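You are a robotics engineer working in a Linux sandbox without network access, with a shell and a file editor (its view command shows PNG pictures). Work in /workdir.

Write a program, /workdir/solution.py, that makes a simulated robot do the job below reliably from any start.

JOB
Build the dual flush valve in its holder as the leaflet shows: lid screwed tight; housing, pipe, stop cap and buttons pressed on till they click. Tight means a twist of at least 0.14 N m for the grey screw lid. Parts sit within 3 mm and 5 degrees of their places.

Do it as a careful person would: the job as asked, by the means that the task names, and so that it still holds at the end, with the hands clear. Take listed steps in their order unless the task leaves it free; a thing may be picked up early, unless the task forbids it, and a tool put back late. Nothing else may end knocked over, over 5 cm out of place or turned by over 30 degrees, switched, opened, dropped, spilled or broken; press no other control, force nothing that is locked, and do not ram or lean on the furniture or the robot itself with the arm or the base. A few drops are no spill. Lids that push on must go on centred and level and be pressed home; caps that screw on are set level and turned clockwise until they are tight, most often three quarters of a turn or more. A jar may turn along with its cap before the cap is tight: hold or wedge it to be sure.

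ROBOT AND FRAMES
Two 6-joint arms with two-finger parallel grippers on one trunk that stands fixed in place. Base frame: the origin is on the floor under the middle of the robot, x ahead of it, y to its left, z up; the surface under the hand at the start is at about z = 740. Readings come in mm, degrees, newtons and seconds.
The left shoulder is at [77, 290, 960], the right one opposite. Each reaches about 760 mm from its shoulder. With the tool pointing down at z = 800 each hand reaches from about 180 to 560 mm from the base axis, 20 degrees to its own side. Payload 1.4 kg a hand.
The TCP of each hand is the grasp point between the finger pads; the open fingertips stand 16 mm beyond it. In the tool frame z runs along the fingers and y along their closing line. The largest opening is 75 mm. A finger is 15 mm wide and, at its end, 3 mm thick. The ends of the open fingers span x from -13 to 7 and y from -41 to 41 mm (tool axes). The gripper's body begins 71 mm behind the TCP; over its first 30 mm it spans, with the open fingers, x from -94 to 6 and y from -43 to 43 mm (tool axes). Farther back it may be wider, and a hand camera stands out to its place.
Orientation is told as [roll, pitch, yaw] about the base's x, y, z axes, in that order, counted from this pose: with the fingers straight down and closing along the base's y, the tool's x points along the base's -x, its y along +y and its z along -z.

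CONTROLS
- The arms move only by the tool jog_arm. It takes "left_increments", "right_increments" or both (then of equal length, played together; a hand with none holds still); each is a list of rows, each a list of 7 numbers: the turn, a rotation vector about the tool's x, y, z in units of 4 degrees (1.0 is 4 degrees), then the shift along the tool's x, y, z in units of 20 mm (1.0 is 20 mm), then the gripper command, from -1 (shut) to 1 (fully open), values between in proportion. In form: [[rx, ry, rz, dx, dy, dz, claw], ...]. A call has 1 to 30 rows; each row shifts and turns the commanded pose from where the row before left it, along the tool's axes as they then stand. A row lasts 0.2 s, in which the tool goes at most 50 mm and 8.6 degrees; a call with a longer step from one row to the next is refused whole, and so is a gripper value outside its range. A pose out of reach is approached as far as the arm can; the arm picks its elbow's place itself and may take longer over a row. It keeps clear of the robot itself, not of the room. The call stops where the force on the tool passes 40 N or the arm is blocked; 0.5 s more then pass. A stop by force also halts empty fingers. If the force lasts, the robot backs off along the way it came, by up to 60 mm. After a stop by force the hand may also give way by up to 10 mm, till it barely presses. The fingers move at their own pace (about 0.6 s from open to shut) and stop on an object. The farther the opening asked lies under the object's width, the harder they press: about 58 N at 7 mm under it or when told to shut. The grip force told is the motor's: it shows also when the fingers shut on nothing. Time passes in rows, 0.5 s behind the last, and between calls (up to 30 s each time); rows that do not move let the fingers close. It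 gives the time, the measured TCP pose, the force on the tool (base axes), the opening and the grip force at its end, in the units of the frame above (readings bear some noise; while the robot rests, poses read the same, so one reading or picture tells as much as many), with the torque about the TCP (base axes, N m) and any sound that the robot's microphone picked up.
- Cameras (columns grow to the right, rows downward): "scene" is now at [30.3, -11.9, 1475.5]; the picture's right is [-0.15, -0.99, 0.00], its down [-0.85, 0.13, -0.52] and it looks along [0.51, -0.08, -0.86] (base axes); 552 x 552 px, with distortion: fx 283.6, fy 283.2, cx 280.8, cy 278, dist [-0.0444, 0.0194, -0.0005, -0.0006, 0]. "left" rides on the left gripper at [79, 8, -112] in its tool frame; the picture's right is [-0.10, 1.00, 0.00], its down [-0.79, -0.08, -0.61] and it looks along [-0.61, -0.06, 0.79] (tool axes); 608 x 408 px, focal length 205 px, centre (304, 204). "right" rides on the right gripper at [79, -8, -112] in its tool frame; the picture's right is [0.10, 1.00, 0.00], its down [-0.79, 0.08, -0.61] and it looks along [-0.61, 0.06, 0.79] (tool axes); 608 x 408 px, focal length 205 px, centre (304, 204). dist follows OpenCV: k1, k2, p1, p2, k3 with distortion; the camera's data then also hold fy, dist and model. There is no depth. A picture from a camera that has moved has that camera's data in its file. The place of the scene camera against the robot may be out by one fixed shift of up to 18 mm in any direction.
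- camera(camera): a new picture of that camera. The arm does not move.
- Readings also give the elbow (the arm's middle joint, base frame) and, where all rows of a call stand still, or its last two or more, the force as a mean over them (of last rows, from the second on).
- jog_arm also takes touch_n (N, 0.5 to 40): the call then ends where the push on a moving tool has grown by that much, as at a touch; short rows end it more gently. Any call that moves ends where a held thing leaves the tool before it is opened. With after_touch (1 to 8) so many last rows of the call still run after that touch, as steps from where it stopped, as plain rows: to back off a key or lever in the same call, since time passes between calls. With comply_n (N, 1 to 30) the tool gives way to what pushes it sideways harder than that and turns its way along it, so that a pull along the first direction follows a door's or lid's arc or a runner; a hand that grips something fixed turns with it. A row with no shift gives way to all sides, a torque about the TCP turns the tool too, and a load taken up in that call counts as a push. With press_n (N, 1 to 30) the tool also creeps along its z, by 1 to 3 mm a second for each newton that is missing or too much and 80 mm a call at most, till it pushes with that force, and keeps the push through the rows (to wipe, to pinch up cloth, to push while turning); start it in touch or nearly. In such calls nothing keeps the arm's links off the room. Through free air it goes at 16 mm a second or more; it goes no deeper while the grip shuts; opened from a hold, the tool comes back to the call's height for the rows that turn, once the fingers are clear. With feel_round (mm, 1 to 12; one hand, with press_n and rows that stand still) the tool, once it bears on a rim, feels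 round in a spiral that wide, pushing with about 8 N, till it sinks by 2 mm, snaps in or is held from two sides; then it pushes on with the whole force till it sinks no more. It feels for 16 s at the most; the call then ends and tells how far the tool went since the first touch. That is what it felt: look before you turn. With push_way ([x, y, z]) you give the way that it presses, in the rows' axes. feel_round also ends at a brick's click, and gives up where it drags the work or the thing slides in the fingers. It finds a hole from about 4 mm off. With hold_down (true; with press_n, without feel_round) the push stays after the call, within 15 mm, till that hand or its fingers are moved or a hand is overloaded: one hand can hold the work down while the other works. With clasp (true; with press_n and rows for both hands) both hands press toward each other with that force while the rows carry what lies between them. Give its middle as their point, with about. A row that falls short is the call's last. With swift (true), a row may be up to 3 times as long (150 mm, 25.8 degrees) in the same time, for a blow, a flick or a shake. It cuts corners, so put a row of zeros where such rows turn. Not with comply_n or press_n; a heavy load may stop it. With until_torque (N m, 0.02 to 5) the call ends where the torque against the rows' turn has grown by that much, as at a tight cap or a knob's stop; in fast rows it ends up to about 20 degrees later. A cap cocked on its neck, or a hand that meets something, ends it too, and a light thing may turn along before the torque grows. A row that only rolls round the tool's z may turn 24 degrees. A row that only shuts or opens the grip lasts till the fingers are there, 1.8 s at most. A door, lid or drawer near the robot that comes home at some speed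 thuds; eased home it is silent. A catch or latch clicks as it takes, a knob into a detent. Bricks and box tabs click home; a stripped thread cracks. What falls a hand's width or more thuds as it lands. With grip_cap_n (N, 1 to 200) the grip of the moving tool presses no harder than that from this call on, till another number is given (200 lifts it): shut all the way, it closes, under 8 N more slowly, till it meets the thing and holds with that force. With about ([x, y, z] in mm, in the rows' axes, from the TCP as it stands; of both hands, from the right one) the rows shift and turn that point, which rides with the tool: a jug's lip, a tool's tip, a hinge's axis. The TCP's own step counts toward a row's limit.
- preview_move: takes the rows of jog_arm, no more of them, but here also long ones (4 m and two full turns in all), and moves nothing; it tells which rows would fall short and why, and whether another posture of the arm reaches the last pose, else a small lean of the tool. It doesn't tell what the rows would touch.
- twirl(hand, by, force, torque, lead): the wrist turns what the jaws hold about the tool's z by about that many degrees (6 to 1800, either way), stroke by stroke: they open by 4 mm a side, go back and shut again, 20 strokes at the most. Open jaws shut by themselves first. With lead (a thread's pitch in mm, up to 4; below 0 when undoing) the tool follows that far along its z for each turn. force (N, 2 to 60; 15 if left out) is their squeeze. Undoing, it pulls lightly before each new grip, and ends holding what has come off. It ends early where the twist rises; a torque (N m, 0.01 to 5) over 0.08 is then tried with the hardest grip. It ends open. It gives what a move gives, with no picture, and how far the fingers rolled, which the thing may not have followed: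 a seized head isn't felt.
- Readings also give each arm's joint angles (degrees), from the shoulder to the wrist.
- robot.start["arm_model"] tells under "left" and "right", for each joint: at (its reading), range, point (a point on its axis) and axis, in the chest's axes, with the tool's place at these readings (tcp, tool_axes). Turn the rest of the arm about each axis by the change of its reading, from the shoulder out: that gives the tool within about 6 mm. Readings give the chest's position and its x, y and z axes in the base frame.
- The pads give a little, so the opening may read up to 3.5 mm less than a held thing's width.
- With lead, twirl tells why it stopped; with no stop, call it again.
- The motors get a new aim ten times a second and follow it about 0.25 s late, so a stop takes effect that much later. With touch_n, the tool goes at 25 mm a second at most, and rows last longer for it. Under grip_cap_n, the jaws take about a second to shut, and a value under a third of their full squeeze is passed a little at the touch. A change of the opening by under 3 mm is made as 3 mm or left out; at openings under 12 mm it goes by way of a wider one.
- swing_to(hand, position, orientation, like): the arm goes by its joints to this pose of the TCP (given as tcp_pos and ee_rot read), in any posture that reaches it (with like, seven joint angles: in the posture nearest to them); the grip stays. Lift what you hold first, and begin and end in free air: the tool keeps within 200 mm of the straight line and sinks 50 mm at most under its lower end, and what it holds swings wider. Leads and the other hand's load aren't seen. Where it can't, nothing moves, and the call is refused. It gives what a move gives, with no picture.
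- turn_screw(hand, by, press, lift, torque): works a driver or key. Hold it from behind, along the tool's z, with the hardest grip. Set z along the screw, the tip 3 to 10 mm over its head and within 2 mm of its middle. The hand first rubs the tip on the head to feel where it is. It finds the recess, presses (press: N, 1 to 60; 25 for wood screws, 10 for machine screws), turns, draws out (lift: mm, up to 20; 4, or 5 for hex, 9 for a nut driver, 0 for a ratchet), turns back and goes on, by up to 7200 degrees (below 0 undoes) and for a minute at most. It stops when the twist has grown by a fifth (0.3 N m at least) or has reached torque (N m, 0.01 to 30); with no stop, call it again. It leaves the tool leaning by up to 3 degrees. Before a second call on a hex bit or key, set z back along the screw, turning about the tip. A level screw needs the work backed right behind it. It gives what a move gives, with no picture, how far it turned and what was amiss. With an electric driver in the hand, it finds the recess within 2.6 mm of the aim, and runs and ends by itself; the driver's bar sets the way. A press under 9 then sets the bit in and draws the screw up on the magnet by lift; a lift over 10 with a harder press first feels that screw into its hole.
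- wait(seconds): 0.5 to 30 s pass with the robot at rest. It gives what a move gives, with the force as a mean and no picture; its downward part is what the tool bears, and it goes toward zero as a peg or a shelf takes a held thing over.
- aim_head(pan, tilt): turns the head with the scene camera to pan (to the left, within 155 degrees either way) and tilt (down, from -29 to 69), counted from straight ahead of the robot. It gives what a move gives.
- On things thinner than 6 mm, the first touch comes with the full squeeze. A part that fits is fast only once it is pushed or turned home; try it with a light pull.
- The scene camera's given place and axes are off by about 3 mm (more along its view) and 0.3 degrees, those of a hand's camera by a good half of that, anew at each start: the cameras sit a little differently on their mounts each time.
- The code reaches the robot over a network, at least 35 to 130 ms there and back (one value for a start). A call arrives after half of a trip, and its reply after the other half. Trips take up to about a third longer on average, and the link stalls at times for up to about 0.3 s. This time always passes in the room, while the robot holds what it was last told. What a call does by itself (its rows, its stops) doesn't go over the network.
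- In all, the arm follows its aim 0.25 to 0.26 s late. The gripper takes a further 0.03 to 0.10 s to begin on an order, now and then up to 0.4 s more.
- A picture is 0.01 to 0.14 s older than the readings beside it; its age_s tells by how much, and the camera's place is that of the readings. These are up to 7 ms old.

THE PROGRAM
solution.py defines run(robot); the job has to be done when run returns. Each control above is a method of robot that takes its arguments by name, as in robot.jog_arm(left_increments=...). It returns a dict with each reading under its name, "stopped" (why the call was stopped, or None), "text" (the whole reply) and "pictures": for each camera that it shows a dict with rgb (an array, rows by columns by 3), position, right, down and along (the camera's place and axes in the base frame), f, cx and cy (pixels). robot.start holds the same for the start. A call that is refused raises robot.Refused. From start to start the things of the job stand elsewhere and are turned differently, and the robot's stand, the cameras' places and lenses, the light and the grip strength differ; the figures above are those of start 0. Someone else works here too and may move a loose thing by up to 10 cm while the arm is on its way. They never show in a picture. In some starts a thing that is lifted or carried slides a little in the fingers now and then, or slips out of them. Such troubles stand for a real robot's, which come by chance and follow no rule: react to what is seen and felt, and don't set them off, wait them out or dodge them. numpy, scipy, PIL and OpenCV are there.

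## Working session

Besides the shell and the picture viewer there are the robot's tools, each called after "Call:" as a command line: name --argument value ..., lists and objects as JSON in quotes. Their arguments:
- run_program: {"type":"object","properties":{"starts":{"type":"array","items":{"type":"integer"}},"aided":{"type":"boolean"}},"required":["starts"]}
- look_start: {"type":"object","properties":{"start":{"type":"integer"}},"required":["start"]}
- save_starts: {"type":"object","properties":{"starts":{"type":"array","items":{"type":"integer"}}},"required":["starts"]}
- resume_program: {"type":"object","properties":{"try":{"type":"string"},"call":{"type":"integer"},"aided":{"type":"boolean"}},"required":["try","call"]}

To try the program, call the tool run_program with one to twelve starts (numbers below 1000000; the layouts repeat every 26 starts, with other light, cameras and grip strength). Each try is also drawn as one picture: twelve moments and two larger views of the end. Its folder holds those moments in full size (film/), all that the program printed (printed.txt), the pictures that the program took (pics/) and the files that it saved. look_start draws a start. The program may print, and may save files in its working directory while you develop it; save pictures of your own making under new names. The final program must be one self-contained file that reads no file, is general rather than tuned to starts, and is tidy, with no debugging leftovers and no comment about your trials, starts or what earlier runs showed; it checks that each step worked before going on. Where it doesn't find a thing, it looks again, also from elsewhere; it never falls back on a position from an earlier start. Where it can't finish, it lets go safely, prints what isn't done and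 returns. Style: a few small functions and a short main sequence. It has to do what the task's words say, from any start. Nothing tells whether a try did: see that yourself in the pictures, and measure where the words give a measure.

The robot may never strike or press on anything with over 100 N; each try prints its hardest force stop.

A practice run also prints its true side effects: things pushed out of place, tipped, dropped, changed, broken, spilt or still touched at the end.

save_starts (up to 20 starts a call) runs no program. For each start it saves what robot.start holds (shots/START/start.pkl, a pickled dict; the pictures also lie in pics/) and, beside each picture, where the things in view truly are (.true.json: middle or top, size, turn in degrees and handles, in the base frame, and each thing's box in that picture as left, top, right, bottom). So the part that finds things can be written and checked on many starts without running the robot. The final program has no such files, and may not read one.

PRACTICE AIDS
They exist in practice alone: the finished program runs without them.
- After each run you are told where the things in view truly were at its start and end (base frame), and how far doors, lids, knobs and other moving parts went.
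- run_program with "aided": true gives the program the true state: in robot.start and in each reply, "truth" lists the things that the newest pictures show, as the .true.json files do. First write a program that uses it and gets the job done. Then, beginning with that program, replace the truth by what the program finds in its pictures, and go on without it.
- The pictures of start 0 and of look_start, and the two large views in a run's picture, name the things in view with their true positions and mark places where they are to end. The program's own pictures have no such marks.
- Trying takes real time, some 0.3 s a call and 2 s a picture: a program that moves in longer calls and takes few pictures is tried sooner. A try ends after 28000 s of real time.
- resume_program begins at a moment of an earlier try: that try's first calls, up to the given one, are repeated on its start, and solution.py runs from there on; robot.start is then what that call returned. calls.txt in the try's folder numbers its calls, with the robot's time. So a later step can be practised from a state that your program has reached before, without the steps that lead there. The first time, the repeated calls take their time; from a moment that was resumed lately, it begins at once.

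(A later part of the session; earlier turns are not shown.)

```bash
cd /workdir && wc -l src/*.py dev/*.py && cat build.py
```

```text
   261 src/a_geometry.py
    69 src/b_parts.py
    77 src/c_kinematics.py
   109 src/d_filter.py
   156 src/e_arm.py
   187 src/f_vision.py
   139 src/g_world.py
   146 src/h_paths.py
   123 src/i_plans.py
   143 src/j_handling.py
    20 dev/b2.py
   101 dev/ba.py
    66 dev/base.py
    65 dev/bundle.py
    27 dev/crops.py
    32 dev/dims.py
    26 dev/e2.py
    38 dev/e3.py
    28 dev/e4.py
    32 dev/e5.py
    16 dev/e6.py
    22 dev/e7.py
    12 dev/e8.py
    10 dev/e9.py
    23 dev/fake.py
   179 dev/geo.py
    26 dev/k2.py
    41 dev/kfit.py
    14 dev/kin.py
    36 dev/leaf.py
    10 dev/log.py
    18 dev/plot.py
    31 dev/replay.py
    31 dev/show.py
    53 dev/trace.py
  2367 total
"""python build.py [dev files] [run:key]  ->  solution.py (+ valve.py for imports)"""
import glob,sys,pickle,zlib,base64
def source(): return '\n\n'.join(open(f).read() for f in sorted(glob.glob('/workdir/src/*.py')))
if __name__=='__main__':
    s=source(); open('/workdir/valve.py','w').write(s+'\n\n'+open('/workdir/dev/trace.py').read())
    for f in sys.argv[1:]:
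        if ':' in f:
            r,k=f.split(':'); r=glob.glob(f'/workdir/runs/{r}*')[0]; S=pickle.load(open(r+'/trace.pkl','rb'))[1]; st=[v for n,v in S.items() if k in n][-1]
            s+='\nSTATE='+repr(base64.b64encode(zlib.compress(pickle.dumps(st))))+'\n'; print(r,'call',st['n'])
        else: s+='\n\n'+open(f).read()
    open('/workdir/solution.py','w').write(s)
```

```bash
cd /workdir && cat src/a_geometry.py src/b_parts.py
```

```text
"""Builds the dual flush valve in its holder, step by step as on the leaflet.

Units are mm, degrees and newtons; a pose is a 4x4 matrix. Models of the parts are fitted to the edges in the
hand cameras' pictures, and one Kalman filter keeps the parts' poses together with the arms' calibration.
"""
from dataclasses import dataclass
from functools import cached_property, lru_cache

import cv2
import numpy as np
from scipy.linalg import block_diag
from scipy.spatial import cKDTree
from scipy.spatial.transform import Rotation

TABLE = 740.0
UP = np.array([0.0, 0.0, 1.0])
RAD = np.pi / 180


class Trouble(Exception):
    """A step did not work as it should."""


# ---------------------------------------------------------------- poses

def length(v):
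    return np.linalg.norm(v, axis=-1)


def unit(v):
    return v / np.maximum(length(v)[..., None], 1e-9)


def stack(*columns):
    return np.stack(np.broadcast_arrays(*columns), -1).astype(float)


def skew(v):
    return np.cross(np.eye(3), np.asarray(v, float)[..., None, :])


def pose(turn=(0, 0, 0), shift=(0, 0, 0)):
    """Pose, or array of poses, from a rotation vector and a shift."""
    turn = np.radians(turn)
    angle, K = length(turn)[..., None, None], skew(unit(turn))
    T = np.zeros(np.broadcast_shapes(turn.shape, np.shape(shift))[:-1] + (4, 4))
    T[..., :3, :3] = np.eye(3) + np.sin(angle) * K + (1 - np.cos(angle)) * K @ K
    T[..., :3, 3], T[..., 3, 3] = shift, 1
    return T


def at(x=0.0, y=0.0, z=0.0, yaw=0.0):
    return pose(stack(0, 0, yaw), stack(x, y, z))


def pitched(angle):
    return pose(stack(0, angle, 0))


def turned(T, yaw, point):
    """T turned about the upright line through the point."""
    return at(*point, yaw) @ at(*-point) @ T


def inv(T):
    return np.linalg.inv(T)


def apply(T, points):
    shift = T[..., :3, 3] if points.ndim == 1 else T[..., None, :3, 3]
    return points @ T[..., :3, :3].swapaxes(-1, -2) + shift


def twist(T):
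    """Rotation vector and shift of a pose, as six numbers."""
    return np.concatenate([Rotation.from_matrix(T[..., :3, :3]).as_rotvec(degrees=True), T[..., :3, 3]], -1)


def nudged(T, step):
    return T @ pose(step[..., :3], step[..., 3:])


def adjoint(T):
    """Matrix that tells a small twist of a frame as the twist of the frame T that is fixed to it."""
    R = T[:3, :3].T
    return np.block([[R, np.zeros((3, 3))], [-RAD * R @ skew(T[:3, 3]), R]])


def between(a, b, step):
    """Poses on the straight way from a to b, about `step` mm or a third as many degrees apart."""
    move = twist(inv(a) @ b)
    count = int(max(length(move[3:]), 3 * length(move[:3])) / step) + 1
    return nudged(a, np.arange(1, count + 1)[:, None] / count * move)


def heading(v):
    return np.degrees(np.arctan2(v[..., 1], v[..., 0]))


def angle_between(a, b):
    return np.degrees(np.arccos(np.clip((unit(a) * unit(b)).sum(-1), -1, 1)))


def wrapped(angle, period=360):
    return (angle + period / 2) % period - period / 2


# ---------------------------------------------------------------- solids

def spaced(span, step=2.5):
    count = max(2, int(span / step + 0.6))
    return (np.arange(count)[:, None] + 0.5) / count


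def edge_rows(points, along, face_a, face_b, bevel):
    """Edge samples as rows of point, tangent, the two faces' normals and the edge's radius."""
    return np.c_[np.hstack(np.broadcast_arrays(points, along, face_a, face_b)), np.full(len(points), bevel)]


def slab(z, dz, z0, z1):
    a, b = (z0 - z) / (dz + 1e-12), (z1 - z) / (dz + 1e-12)
    return np.maximum(np.minimum(a, b), 0), np.minimum(np.maximum(a, b), 1)


class Round:
    """Upright cylinder, with a bore if `hole` is given."""

    def __init__(self, radius, z0, z1, hole=0.0, x=0.0, y=0.0, bevel=0.4):
        self.radius, self.z0, self.z1, self.hole, self.bevel = radius, z0, z1, hole, bevel
        self.centre = np.array([x, y, 0.0])

    def edges(self):
        rows = []
        for radius, side, bevel in ((self.radius, 1, self.bevel), (self.hole, -1, 0.4)):
            if radius > 0:
                a = 2 * np.pi * spaced(max(2 * np.pi * radius, 35))
                out = np.c_[np.cos(a), np.sin(a), 0 * a]
                for z, up in ((self.z0, -1), (self.z1, 1)):
                    core = self.centre + out * (radius - side * bevel) + UP * (z - up * bevel)
                    rows.append(edge_rows(core, np.cross(UP, out), side * out, up * UP, bevel))
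        return np.vstack(rows)

    def limbs(self, eye):
        """The two lines where the wall turns away from the eye."""
        d = eye - self.centre
        middle, half = np.arctan2(d[1], d[0]), np.arccos(min(1, self.radius / max(length(d[:2]), 1e-6)))
        height = self.z1 - self.z0 - 2 * self.bevel
        if height < 3 or half == 0:
            return np.zeros((0, 13))
        line = self.centre + UP * (self.z0 + self.bevel + height * spaced(height))
        outs = [np.array([np.cos(a), np.sin(a), 0]) for a in (middle - half, middle + half)]
        return np.vstack([edge_rows(line + out * self.radius, UP, out + unit(d), out - unit(d), 0) for out in outs])

    def hides(self, p, d, slack):
        """Which segments from p to p + d pass through the solid, shrunk by slack."""
        p = p - self.centre
        lo, hi = slab(p[:, 2], d[:, 2], self.z0 + slack, self.z1 - slack)
        a, b = (d[:, :2] ** 2).sum(1) + 1e-9, (p[:, :2] * d[:, :2]).sum(1)
        miss = (p[:, :2] ** 2).sum(1) - b * b / a
        half = np.sqrt(np.maximum((self.radius - slack) ** 2 - miss, 0) / a)
        lo, hi = np.maximum(lo, -b / a - half), np.minimum(hi, -b / a + half)
        if not self.hole:
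            return lo < hi
        half = np.sqrt(np.maximum((self.hole + slack) ** 2 - miss, 0) / a)
        return (lo < hi) & ((lo < -b / a - half) | (hi > -b / a + half))

    def sideways(self, p):
        r = length((p - self.centre)[..., :2])
        return np.maximum(r - self.radius, self.hole - r if self.hole else -1e3)


class Prism:
    """Upright prism over a convex outline that is listed anticlockwise."""

    def __init__(self, outline, z0, z1, bevel=0.4):
        self.corners = np.c_[np.array(outline, float), np.zeros(len(outline))]
        self.sides = np.roll(self.corners, -1, 0) - self.corners
        self.normals = unit(np.cross(self.sides, UP))
        self.offsets = (self.normals * self.corners).sum(1)
        self.z0, self.z1, self.bevel = z0, z1, bevel

    def edges(self):
        rows, b = [], self.bevel
        for corner, side, out, before in zip(self.corners, self.sides, self.normals, np.roll(self.normals, 1, 0)):
            line = corner + side * spaced(length(side)) - b * out
            rows += [edge_rows(line + UP * (z - up * b), unit(side), out, up * UP, b)
                     for z, up in ((self.z0, -1), (self.z1, 1))]
            if out @ before < 0.8:
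                z = self.z0 + (self.z1 - self.z0) * spaced(self.z1 - self.z0)
                rows.append(edge_rows(corner - b * (out + before) / (1 + out @ before) + UP * z, UP, out, before, b))
        return np.vstack(rows)

    def limbs(self, eye):
        return np.zeros((0, 13))

    def hides(self, p, d, slack):
        lo, hi = slab(p[:, 2], d[:, 2], self.z0 + slack, self.z1 - slack)
        rate = d @ self.normals.T + 1e-12
        cut = (self.offsets - slack - p @ self.normals.T) / rate
        return np.maximum(lo, np.where(rate < 0, cut, 0).max(1)) < np.minimum(hi, np.where(rate > 0, cut, 1).min(1))

    def sideways(self, p):
        return (p @ self.normals.T - self.offsets).max(-1)


def box(x0, x1, y0, y1, z0, z1, bevel=0.4, yaw=0):
    corners = np.array([(x0, y0, 0), (x1, y0, 0), (x1, y1, 0), (x0, y1, 0)], float)
    return Prism(apply(at(yaw=yaw), corners)[:, :2], z0, z1, bevel)


def segment(radius, chord, z0, z1):
    """The piece of a disc that lies beyond x = chord."""
    a = np.arccos(chord / radius) * np.linspace(-1, 1, 14)
    return Prism(radius * np.c_[np.cos(a), np.sin(a)], z0, z1)


class Shape:
    """A union of solids."""

    def __init__(self, *solids):
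        self.solids = solids
        self.rows = np.vstack([s.edges() for s in solids])
        self.low, self.high = self.rows[:, :3].min(0) - 1, self.rows[:, :3].max(0) + 1
        self.middle = (self.low + self.high) / 2
        self.reach = length(self.rows[:, :3] - self.middle).max() + 1

    def distance(self, p):
        return np.min([np.maximum(s.sideways(p), np.maximum(s.z0 - p[..., 2], p[..., 2] - s.z1))
                       for s in self.solids], axis=0)

    @cached_property
    def cloud(self):
        """Points just under the surface, about 4 mm apart, in random order."""
        count = int(np.prod(self.high - self.low).clip(4e4, 3e5))
        points = np.random.default_rng(0).uniform(self.low, self.high, (count, 3))
        points = points[np.abs(self.distance(points) + 0.4) < 0.4]
        return points[np.sort(np.unique((points // 4).astype(int), axis=0, return_index=True)[1])]

    def hides(self, p, eye, slack=0.3):
        """Which points the shape hides from the eye."""
        d = eye - p
        t = np.clip(((self.middle - p) * d).sum(1) / (d * d).sum(1), 0, 1)
        near = np.flatnonzero(length(p + t[:, None] * d - self.middle) < self.reach - min(slack, 0))
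        hidden = np.zeros(len(p), bool)
        for solid in self.solids if len(near) else ():
            hidden[near] |= solid.hides(p[near], d[near], slack)
        return hidden

    def outline(self, eye):
        """Edge points seen from the eye, their normals across the line of sight, and which lie on the silhouette."""
        rows = np.vstack([self.rows] + [s.limbs(eye) for s in self.solids])
        p, along, a, b, bevel = rows[:, :3], rows[:, 3:6], rows[:, 6:9], rows[:, 9:12], rows[:, 12:]
        sight = unit(eye - p)
        facing = ((a * sight).sum(1) > 0).astype(int) + ((b * sight).sum(1) > 0)
        across = np.cross(along, sight)
        normal = unit(across) * np.sign((across * (a + b)).sum(1, keepdims=True) + 1e-9)
        p = p + bevel * np.where(facing[:, None] == 1, normal, unit(a + b))
        seen = (facing > 0) & (length(across) > 0.25)
        seen[seen] = ~self.hides((p + 0.6 * bevel * unit(a + b))[seen], eye)
        p, normal = p[seen], normal[seen]
        return p, normal, ~self.hides(2 * p - eye + 0.9 * normal, eye, 0)
# ---------------------------------------------------------------- the valve

@dataclass
class Grip:
    """The fingers close across the upright line through (x, 0), and reach down to z."""
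    z: float
    width: float
    x: float = 0.0
    yaws: tuple = None
    cost: float = 0.0


@dataclass(eq=False)
class Part:
    name: str
    colour: str
    shape: Shape
    symmetry: int = 0         # smallest turn after which it looks the same; 0 for a round part
    base: 'Part' = None       # what it is mounted on
    place: np.ndarray = None  # its pose on that base
    entry: float = 0.0        # height over its place at which it begins to fit
    snug: float = 0.0         # height over its place at which it meets its last tight fit
    spare: float = 0.0        # height from which it slides home by itself
    clicks: bool = False
    grips: tuple = ()
    squeeze: float = 30.0


HOLDER = Part('holder', 'black', Shape(
    box(-80, 80, -50, 50, 0, 4.8, 1), Round(30.1, 4.8, 24.8, 20.3, bevel=0.8), box(-54.2, -39.9, -8, 8, 4.8, 25, 0.8),
    box(36.6, 56, -22.5, -14.6, 4.8, 35.6, 1), box(36.6, 56, 14.6, 22.5, 4.8, 35.6, 1),
    box(36.6, 56, -14.6, 14.6, 4.8, 24.8, 0.8),
    *[Round(3.9, 4.8, 6.2, x=x, y=y) for x in (-68, 68) for y in (-38, 38)]), 360)
SEAT = Part('valve seat', 'white', Shape(
    Round(19.9, 0, 17.1), Round(30.1, 17.1, 22), Round(26.1, 22, 29, bevel=1), Round(11.2, 29, 32, bevel=1),
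    Round(4.1, 32, 77, bevel=1.5), box(-55, -28, -8, 8, 17.5, 22), Round(6.1, 22, 57, x=-48),
    Round(3, 57, 115.6, x=-48, bevel=1.5), Round(14, 17.1, 36.4, 11.5, x=47), box(28, 35.5, -11, 11, 17.5, 22)),
    360, HOLDER, at(z=8), 17, 17, grips=(Grip(46, 8), Grip(58, 8, cost=0.5)))
WASHER = Part('seal washer', 'red', Shape(Round(22, 0, 4, 11.4, bevel=0.7)),
              0, SEAT, at(z=29), 48, 3, 2, grips=(Grip(-1.5, 43),), squeeze=2)
TUBE = Part('lift tube', 'grey', Shape(Round(21.3, 0, 2.8), Round(9.9, 2.8, 96, bevel=2), Round(14.5, 23.5, 28.3)),
            0, SEAT, at(z=33), 44, 44, 20, grips=(Grip(45, 20), Grip(68, 20, cost=0.5)))
BLUE = Part('blue float', 'blue', Shape(Round(21.9, 0, 29.2, 10.4, bevel=1.8)),
            0, TUBE, at(z=28), 68, 68, 40, grips=(Grip(10, 44),))
RING = Part('ring weight', 'chrome', Shape(Round(17.1, 0, 8.9, 10.7, bevel=0.7)),
            0, TUBE, at(z=58), 38, 38, 20, grips=(Grip(2, 34),))
HOUSING = Part('housing', 'white', Shape(
    Round(28.6, 0, 16.2, 26.8), Round(28.6, 44, 83.7, 26.8, bevel=0.01), Round(28.59, 83.7, 89.7, 26.8, bevel=0),
    Round(28.6, 89.7, 100, 26.8, bevel=0.01), Round(24.9, 100, 113.7, 23.4),
    *[box(26.4, 28.2, -5.9, 5.9, 16.2, 44, 0.1, yaw) for yaw in (45, 135, 225, 315)]),
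    90, SEAT, at(z=22), 107, 7, 0, True, (Grip(72, 57), Grip(52, 57, cost=0.5)), 60)
GREEN = Part('green float', 'green', Shape(Round(14.8, 0, 27.2, 3.2, bevel=1.6)),
             0, SEAT, at(x=-48, z=57), 59, 59, 40, grips=(Grip(11, 30),))
CAP = Part('stop cap', 'yellow', Shape(Round(8, 0, 13, bevel=1.5)),
           0, SEAT, at(x=-48, z=107), 9, 9, 0, True, (Grip(3, 16),), 60)
PIPE = Part('overflow pipe', 'black', Shape(Round(10.7, 0, 119.7, 8.7, bevel=0.7)),
            0, SEAT, at(x=47, z=20), 16.5, 16.5, 0, True, (Grip(75, 21), Grip(100, 21, cost=0.5)), 60)
LID = Part('screw lid', 'grey', Shape(
    Round(28.8, 0, 14.6), Round(28.1, 14.6, 17.9, 24.8), *[box(x - 3, x + 3, -6.8, 6.8, 14.6, 22.5) for x in (-8.9, 14.2)]),
    360, HOUSING, at(z=102), 12, 12, grips=(Grip(4, 57.5),))
SMALL = Part('small button', 'chrome', Shape(
    segment(23.9, 6.4, 7.7, 15.5), Round(1.9, 15, 15.55, x=14, bevel=0)),
    360, LID, at(z=14.6), 8, 8, 0, True, (Grip(6.5, 17.5, 15.2, (90, 270)),), 60)
LARGE = Part('large button', 'chrome', Shape(
    segment(24, -3.1, 7.8, 15.6), Round(4.2, 15, 15.65, x=8.7, bevel=0)),
    360, LID, at(z=14.6, yaw=180), 8, 8, 0, True, (Grip(6.5, 48, 0, (0, 180)), Grip(6.5, 27, 10.5, (90, 270))), 60)
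STEPS = [SEAT, WASHER, TUBE, BLUE, RING, HOUSING, GREEN, CAP, PIPE, LID, SMALL, LARGE]

PEG_BOARD = Shape(box(-27, 143, -32, 32, 0, 8), box(-14, 14, -14, 14, 8, 16), Round(5, 8, 34, x=57), Round(8, 8, 34, x=113))
```

```bash
cd /workdir && cat src/c_kinematics.py src/d_filter.py src/e_arm.py
```

```text
# ---------------------------------------------------------------- arm and gripper

JOINT_AXES = np.eye(3)[[2, 1, 1, 1, 0, 2]]
LINKS = [np.eye(4), at(x=20), at(z=264) @ pitched(-90), at(245, 0, 60) @ pitched(-90), at(z=-74), np.eye(4)]
WRIST_TO_TOOL = at(-44, 0, -166.3) @ pitched(180)
LOWEST = np.array([-125, -86, 19, -87, -87, -117])
HIGHEST = np.array([125, 116, 160, 87, 87, 117])
STIFFNESS = np.array([80, 80, 80, 10, 10, 10]) * 1000 * RAD  # N mm for each degree
WIDEST = 75.0

# The gripper in slices along the tool's z: its least x, its greatest x and a finger's thickness.
SLICES, BACKS, FRONTS, THICKNESS = np.array([
    (-240, -80, -10, 0), (-86, -76, -12, 0), (-85, -92, 2, 0), (-72, -95, 7, 24), (-50, -96, 7, 23), (-42, -70, 7, 18),
    (-30, -51, 7, 13), (-10, -30, 6.5, 6.5), (0, -20, 6, 4.5), (16, -6, 4.5, 2.5)]).T
CAMERA_BODY = np.array([86.0, 0.0, -121.0])


def joint_frames(q):
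    """Poses of the six joints and of the tool, from the foot of the arm."""
    frames, T = [], np.eye(4)
    for i, link in enumerate(LINKS):
        T = T @ link @ pose(q[..., i, None] * JOINT_AXES[i])
        frames.append(T)
    return frames + [T @ WRIST_TO_TOOL]


def forward(q):
    return joint_frames(q)[-1]


def jacobian(q):
    """Twist of the tool, in its own axes, for a degree of each joint."""
    *frames, tool = joint_frames(q)
    return np.column_stack([adjoint(inv(T) @ tool)[:, :3] @ axis for T, axis in zip(frames, JOINT_AXES)])


def inverse(T):
    """Joint angles for tool poses. Beyond reach, the elbow's angle goes on falling by a degree for each mm."""
    wrist = T @ inv(WRIST_TO_TOOL)
    azimuth = heading(wrist[..., :3, 3])
    W = at(yaw=-azimuth) @ wrist
    pitch = np.arctan2(W[..., 0, 2], W[..., 2, 2])
    lean, roll = -np.arcsin(W[..., 1, 2].clip(-1, 1)), np.arctan2(W[..., 1, 0], W[..., 1, 1])
    r, z = W[..., 0, 3] - 20 + 74 * np.sin(pitch), W[..., 2, 3] + 74 * np.cos(pitch)
    span, upper, lower = np.hypot(r, z), 264, np.hypot(245, 60)
    bend = np.arccos(((span ** 2 - upper ** 2 - lower ** 2) / (2 * upper * lower)).clip(-1, 1))
    shoulder = np.arctan2(r, z) - np.arctan2(lower * np.sin(bend), upper + lower * np.cos(bend))
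    elbow = bend + np.arctan2(60, 245) - RAD * np.maximum(span - upper - lower, 0)
    return stack(azimuth, *np.degrees([shoulder, elbow, pitch + np.pi - shoulder - elbow, lean, roll]))


def leeway(q):
    """Degrees to the nearest joint limit; those of a nearly straight elbow count for less."""
    return np.minimum((q - LOWEST) / [1, 1, 3, 1, 1, 1], HIGHEST - q).min(-1)


def gripper_distance(p, gap):
    """Distance from the gripper, roughly, of points in the tool's frame."""
    x, y, z = p[..., 0], np.abs(p[..., 1]), p[..., 2]
    outer = np.where(z > -72, gap / 2 + np.interp(z, SLICES, THICKNESS), np.where(z > -86, 46, 34))
    across = np.maximum(y - outer, np.minimum(gap / 2 - y, z + 57))
    along = np.maximum(x - np.interp(z, SLICES, FRONTS), 0.7 * (np.interp(z, SLICES, BACKS) - x))
    return np.maximum(np.maximum(across, along), np.maximum(z - 16, -240 - z))


def hand_distance(p, gap, side):
    """The same for the gripper together with its camera and the camera's stalk."""
    p = p - [0, 8 * side, 0]
    stalk = np.maximum(np.hypot(p[..., 1], p[..., 2] + 116) - 8, np.abs(p[..., 0] - 35) - 50)
    return np.minimum(gripper_distance(p + [0, 8 * side, 0], gap), np.minimum(stalk, length(p - CAMERA_BODY) - 19))


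def hand_corners(gap):
    """The hand's outermost points."""
    y = gap / 2 + THICKNESS
    corners = [stack(x, side * y, SLICES) for x in (BACKS, FRONTS) for side in (-1, 1)]
    return np.vstack(corners + [CAMERA_BODY + [(x, y, z) for x, z in ((2.5, 16.5), (17, -2.5)) for y in (-20, 20)]])
# ---------------------------------------------------------------- estimation

class Frame:
    """A pose, and its twist for a change of the filter's state."""

    def __init__(self, T, J):
        self.T, self.J = T, J

    def __matmul__(self, other):
        return Frame(self.T @ other.T, adjoint(other.T) @ self.J + other.J)

    def inverse(self):
        return Frame(inv(self.T), -adjoint(inv(self.T)) @ self.J)


class Filter:
    """Kalman filter over the errors of its members' estimates."""

    def __init__(self):
        self.cov, self.members = np.zeros((0, 0)), []

    def join(self, member, sigmas):
        member.slots = slice(len(self.cov), len(self.cov) + len(sigmas))
        self.cov = block_diag(self.cov, np.diag(np.square(sigmas)))
        self.members.append(member)

    def spread(self, frame):
        return frame.J @ self.cov @ frame.J.T

    def update(self, frame, info, pull, noise=0):
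        """Takes in a measurement of the frame's twist: its information matrix, and that times the twist."""
        shared = self.cov @ frame.J.T
        gain = shared @ inv(np.eye(6) + info @ (frame.J @ shared + noise))
        self.cov = self.cov - gain @ info @ shared.T
        self.cov = (self.cov + self.cov.T) / 2
        for member in self.members:
            member.nudge(gain[member.slots] @ pull)

    def expect(self, frame, T, sigmas):
        """Takes in that the frame is known to lie at T."""
        info = np.diag(1 / np.square(sigmas))
        self.update(frame, info, info @ twist(inv(frame.T) @ T))

    def redefine(self, slots, J, noise):
        """Some slots become a linear function of the state, plus noise."""
        F = np.eye(len(self.cov))
        F[slots] = J
        self.cov = F @ self.cov @ F.T
        self.cov[slots, slots] += noise


class Link:
    """A pose that the filter estimates."""

    def __init__(self, kalman, T, sigmas):
        self.kalman, self.local = kalman, T
        kalman.join(self, sigmas)

    def nudge(self, step):
        if self.local is not None:
            self.local = nudged(self.local, step)

    def own(self):
        return Frame(self.local, np.eye(len(self.kalman.cov))[self.slots])


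class Body(Link):
    """What is believed about a part: where it is, and which arm holds it."""

    def __init__(self, kalman, part):
        super().__init__(kalman, None, np.zeros(6))
        self.part, self.shape = part, part.shape
        self.arm, self.mounted, self.score = None, False, 0.0

    @property
    def known(self):
        return self.local is not None

    @property
    def T(self):
        return self.arm.tool @ self.local if self.arm else self.local

    @property
    def centre(self):
        return apply(self.T, self.shape.middle)

    def frame(self):
        return self.arm.frame() @ self.own() if self.arm else self.own()

    def noise(self, T, sigmas):
        """Covariance of the twist at T, for errors in the outer frame's axes about the part's middle."""
        A = adjoint(at(*-apply(T, self.shape.middle)) @ T)
        return A @ np.diag(np.square(sigmas)) @ A.T

    def put(self, T, sigmas):
        self.local, self.arm = T, None
        self.kalman.redefine(self.slots, 0, self.noise(T, sigmas))

    def loosen(self, sigmas):
        self.kalman.cov[self.slots, self.slots] += self.noise(self.local, sigmas)

    def hand_to(self, arm):
        """From now on the part moves with this arm, or with none."""
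        frame = arm.frame().inverse() @ self.frame() if arm else self.frame()
        self.local, self.arm = frame.T, arm
        self.kalman.redefine(self.slots, frame.J, 0)

    def forget(self):
        self.local, self.arm, self.mounted, self.score = None, None, False, 0.0
# ---------------------------------------------------------------- moving an arm

ROW_UNITS = np.array([4, 4, 4, 20, 20, 20])
FRICTION = np.array([0.3, 1.35, 0.6, 0.55, 0.55, 0.55])  # degrees by which a moving joint trails its command
LEANS = stack(*np.meshgrid(*[np.linspace(-2.4, 2.4, 5)] * 3)).reshape(-1, 3)


def camera_pose(shot):
    axes = np.column_stack([shot['right'], shot['down'], shot['along']])
    return pose(Rotation.from_matrix(axes).as_rotvec(degrees=True), shot['position'])


def joint_line(a, b, step):
    """Joint angles from a to b, with the tool going about `step` mm from one to the next."""
    tools = forward(np.linspace(a, b, 9))
    moves = twist(inv(tools[:-1]) @ tools[1:])
    count = int(8 * np.maximum(length(moves[:, 3:]), 5.5 * length(moves[:, :3])).max() / step) + 1
    return np.linspace(a, b, count + 1)[1:]


class Arm:
    """One arm: its calibration, and moves that make up for the friction in its soft joints."""

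    PLAY = 0.12  # how far a joint's true angle strays from the calibrated one

    def __init__(self, robot, kalman, name):
        self.robot, self.kalman, self.name = robot, kalman, name
        self.side = 1 if name == 'left' else -1
        self.nominal = at(60, 300 * self.side, 960)
        self.read(robot.start)
        self.aim, self.command, self.seen_at = self.q, forward(self.q), self.q
        self.opening, self.load = WIDEST, None
        self.way, self.sag = np.zeros(6), np.array([0, -0.2, -0.15, 0, 0, 0])
        self.foot = Link(kalman, self.nominal, [0.5] * 3 + [8] * 3)
        mount = inv(self.foot.local @ forward(self.q)) @ camera_pose(robot.start['pictures'][name])
        self.mount = Link(kalman, mount, [0.2] * 3 + [1.3] * 3)
        self.errors = np.zeros((5, 6))
        kalman.join(self, np.r_[[1, 1, 1, 3, 2, 2], np.repeat([1, 0.7, 0.15, self.PLAY], 6)])

    def read(self, reply):
        """Takes the joint angles, refined by the finer reading of the tool's position."""
        a = reply[self.name + '_joint angles']
        q = np.array([-self.side * a[0], a[1], a[3], a[4], self.side * (a[5] - 90), self.side * a[6]])
        miss = apply(inv(self.nominal @ forward(q)), np.array(reply[self.name + '_tcp_pos']))
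        self.q = q + np.linalg.pinv(jacobian(q)[3:], 0.05) @ miss
        self.gap = reply[self.name + '_finger_gap']

    def causes(self, q):
        """What each joint's error is proportional to: offset, gravity, gearing, backlash and chance."""
        upper, lower, hand = (np.radians(np.cumsum(q[..., 1:4], -1) - [0, 104, 180])[..., i] for i in range(3))
        wrist = -0.12 * np.sin(hand)
        elbow = wrist + 0.25 * np.cos(lower)
        gravity = stack(0, elbow + 0.45 * np.sin(upper), elbow, wrist, 0, 0)
        return stack(1, gravity, np.radians(q - [0, 40, 70, 60, 0, 0]), self.way, 1)

    def error(self, q):
        return (self.causes(q) * self.errors.T).sum(-1)

    def nudge(self, step):
        self.errors = self.errors + step.reshape(5, 6)

    def tool_at(self, q):
        return self.foot.local @ forward(q + self.error(q))

    def joints_for(self, T):
        """What the joints read when the tool truly is at T."""
        q = inverse(inv(self.foot.local) @ T)
        return q - self.error(q - self.errors[0])

    @property
    def tool(self):
        return self.tool_at(self.q)

    def frame(self):
        q = self.q + self.error(self.q)
        J = np.zeros((6, len(self.kalman.cov)))
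        J[:, self.slots] = np.hstack([jacobian(q) * cause for cause in self.causes(self.q).T])
        return self.foot.own() @ Frame(forward(q), J)

    def refresh(self):
        """The chance errors are drawn anew as far as the arm has moved."""
        keep = np.exp(-np.abs(self.q - self.seen_at).max() / 3 - 0.05)
        slots = slice(self.slots.stop - 6, self.slots.stop)
        self.kalman.redefine(slots, keep * np.eye(len(self.kalman.cov))[slots],
                             (1 - keep ** 2) * self.PLAY ** 2 * np.eye(6))
        self.errors[-1] *= keep
        self.seen_at = self.q

    def row(self, aim):
        """The next row, which takes the commanded pose to these joint angles."""
        step = (twist(inv(self.command) @ forward(aim)) / ROW_UNITS).round(2)
        self.aim, self.command = aim, nudged(self.command, step * ROW_UNITS)
        return [*step.tolist(), 2 * self.opening / WIDEST - 1]

    def send(self, aims, rest=0, **options):
        """Plays commanded joint angles, one for each row, and returns the text of the replies."""
        aims = np.clip(aims, LOWEST - [0, 1, 4, 0.5, 0.5, 0.5], HIGHEST + 0.5)
        rows = [self.row(q) for aim in [*aims] + [aims[-1]] * rest for q in joint_line(self.aim, aim, 44)]
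        text = ''
        for first in range(0, len(rows), 30):
            reply = self.robot.jog_arm(**{self.name + '_increments': rows[first:first + 30]}, **options)
            self.read(reply)
            text += reply['text']
            if reply['stopped']:
                self.resume()
                raise Trouble(reply['stopped'])
        return text

    def resume(self):
        """Where the commanded pose is unknown, as after a stop, sets it to where the tool is."""
        self.aim, self.command = self.q, forward(self.q)
        T = self.nominal @ self.command
        angles = Rotation.from_matrix((T @ pitched(180))[:3, :3]).as_euler('xyz', degrees=True)
        self.read(self.robot.swing_to(hand=self.name, position=T[:3, 3].tolist(), orientation=angles.tolist()))

    def follow(self, path, rest=1, push=0, **options):
        """Takes the joints through the path, each led by its friction; `push` adds to the commanded angles."""
        last, aims = self.q, []
        for q in path:
            moves = np.abs(q - last) > 0.4 * FRICTION.clip(0, 0.6)
            self.way, last = np.where(moves, np.sign(q - last), self.way), np.where(moves, q, last)
            aims.append(q + self.sag + FRICTION * self.way)
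        return self.send(np.array(aims) + push, rest, **options)

    def slide(self, T, step=8, **options):
        """Goes straight to T."""
        return self.follow(self.joints_for(between(self.tool, T, step)), **options)

    def land(self, T, tip, height=16):
        """Backs off and comes straight down to T with the point `tip`, leaning so that no joint stands still."""
        q = self.joints_for(T)
        over = self.joints_for(at(z=height) @ T @ pose(shift=tip) @ pose(LEANS) @ pose(shift=-tip))
        merit = (np.abs(over - q) / [1, 1.5, 1.5, 1.5, 1.5, 1.5]).clip(0, 1) + 0.2 * (np.sign(q - over) == self.way)
        over = over[np.argmax(merit.sum(1) - 0.15 * length(LEANS) + leeway(over).clip(None, 0))]
        aims = np.linspace(over, q, 6) + self.sag + FRICTION * np.sign(q - over)
        self.way = np.sign(q - over)
        back = over + self.sag - 0.7 * FRICTION * self.way
        return self.send([(self.aim + back) / 2, back, *aims], rest=1)

    def settle(self, T, tip=np.zeros(3), within=(1.5, 1.5)):
        """Lands at T, again and again with a corrected aim, until `tip` is that near sideways and in height."""
        for turn in range(7):
            self.land(T, tip)
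            self.sag = (self.sag + (self.joints_for(T) - self.q) * (0.8, 0.5, 0.4)[min(turn, 2)]).clip(-3, 3)
            miss = apply(self.tool, tip) - apply(T, tip)
            if length(miss[:2]) < within[0] * (1 + turn / 6) and abs(miss[2]) < within[1] * (1 + turn / 6):
                break

    def thrust(self, force, tip):
        """What has to be added to the commanded angles for the point `tip` to push with this force."""
        rates = self.tool[:3, :3] @ (adjoint(pose(shift=tip)) @ jacobian(self.q))[3:]
        return force @ rates / RAD / STIFFNESS

    def fingers(self, opening, squeeze=30):
        self.opening = min(opening, WIDEST)
        return self.send([self.aim], rest=1, grip_cap_n=squeeze)
```

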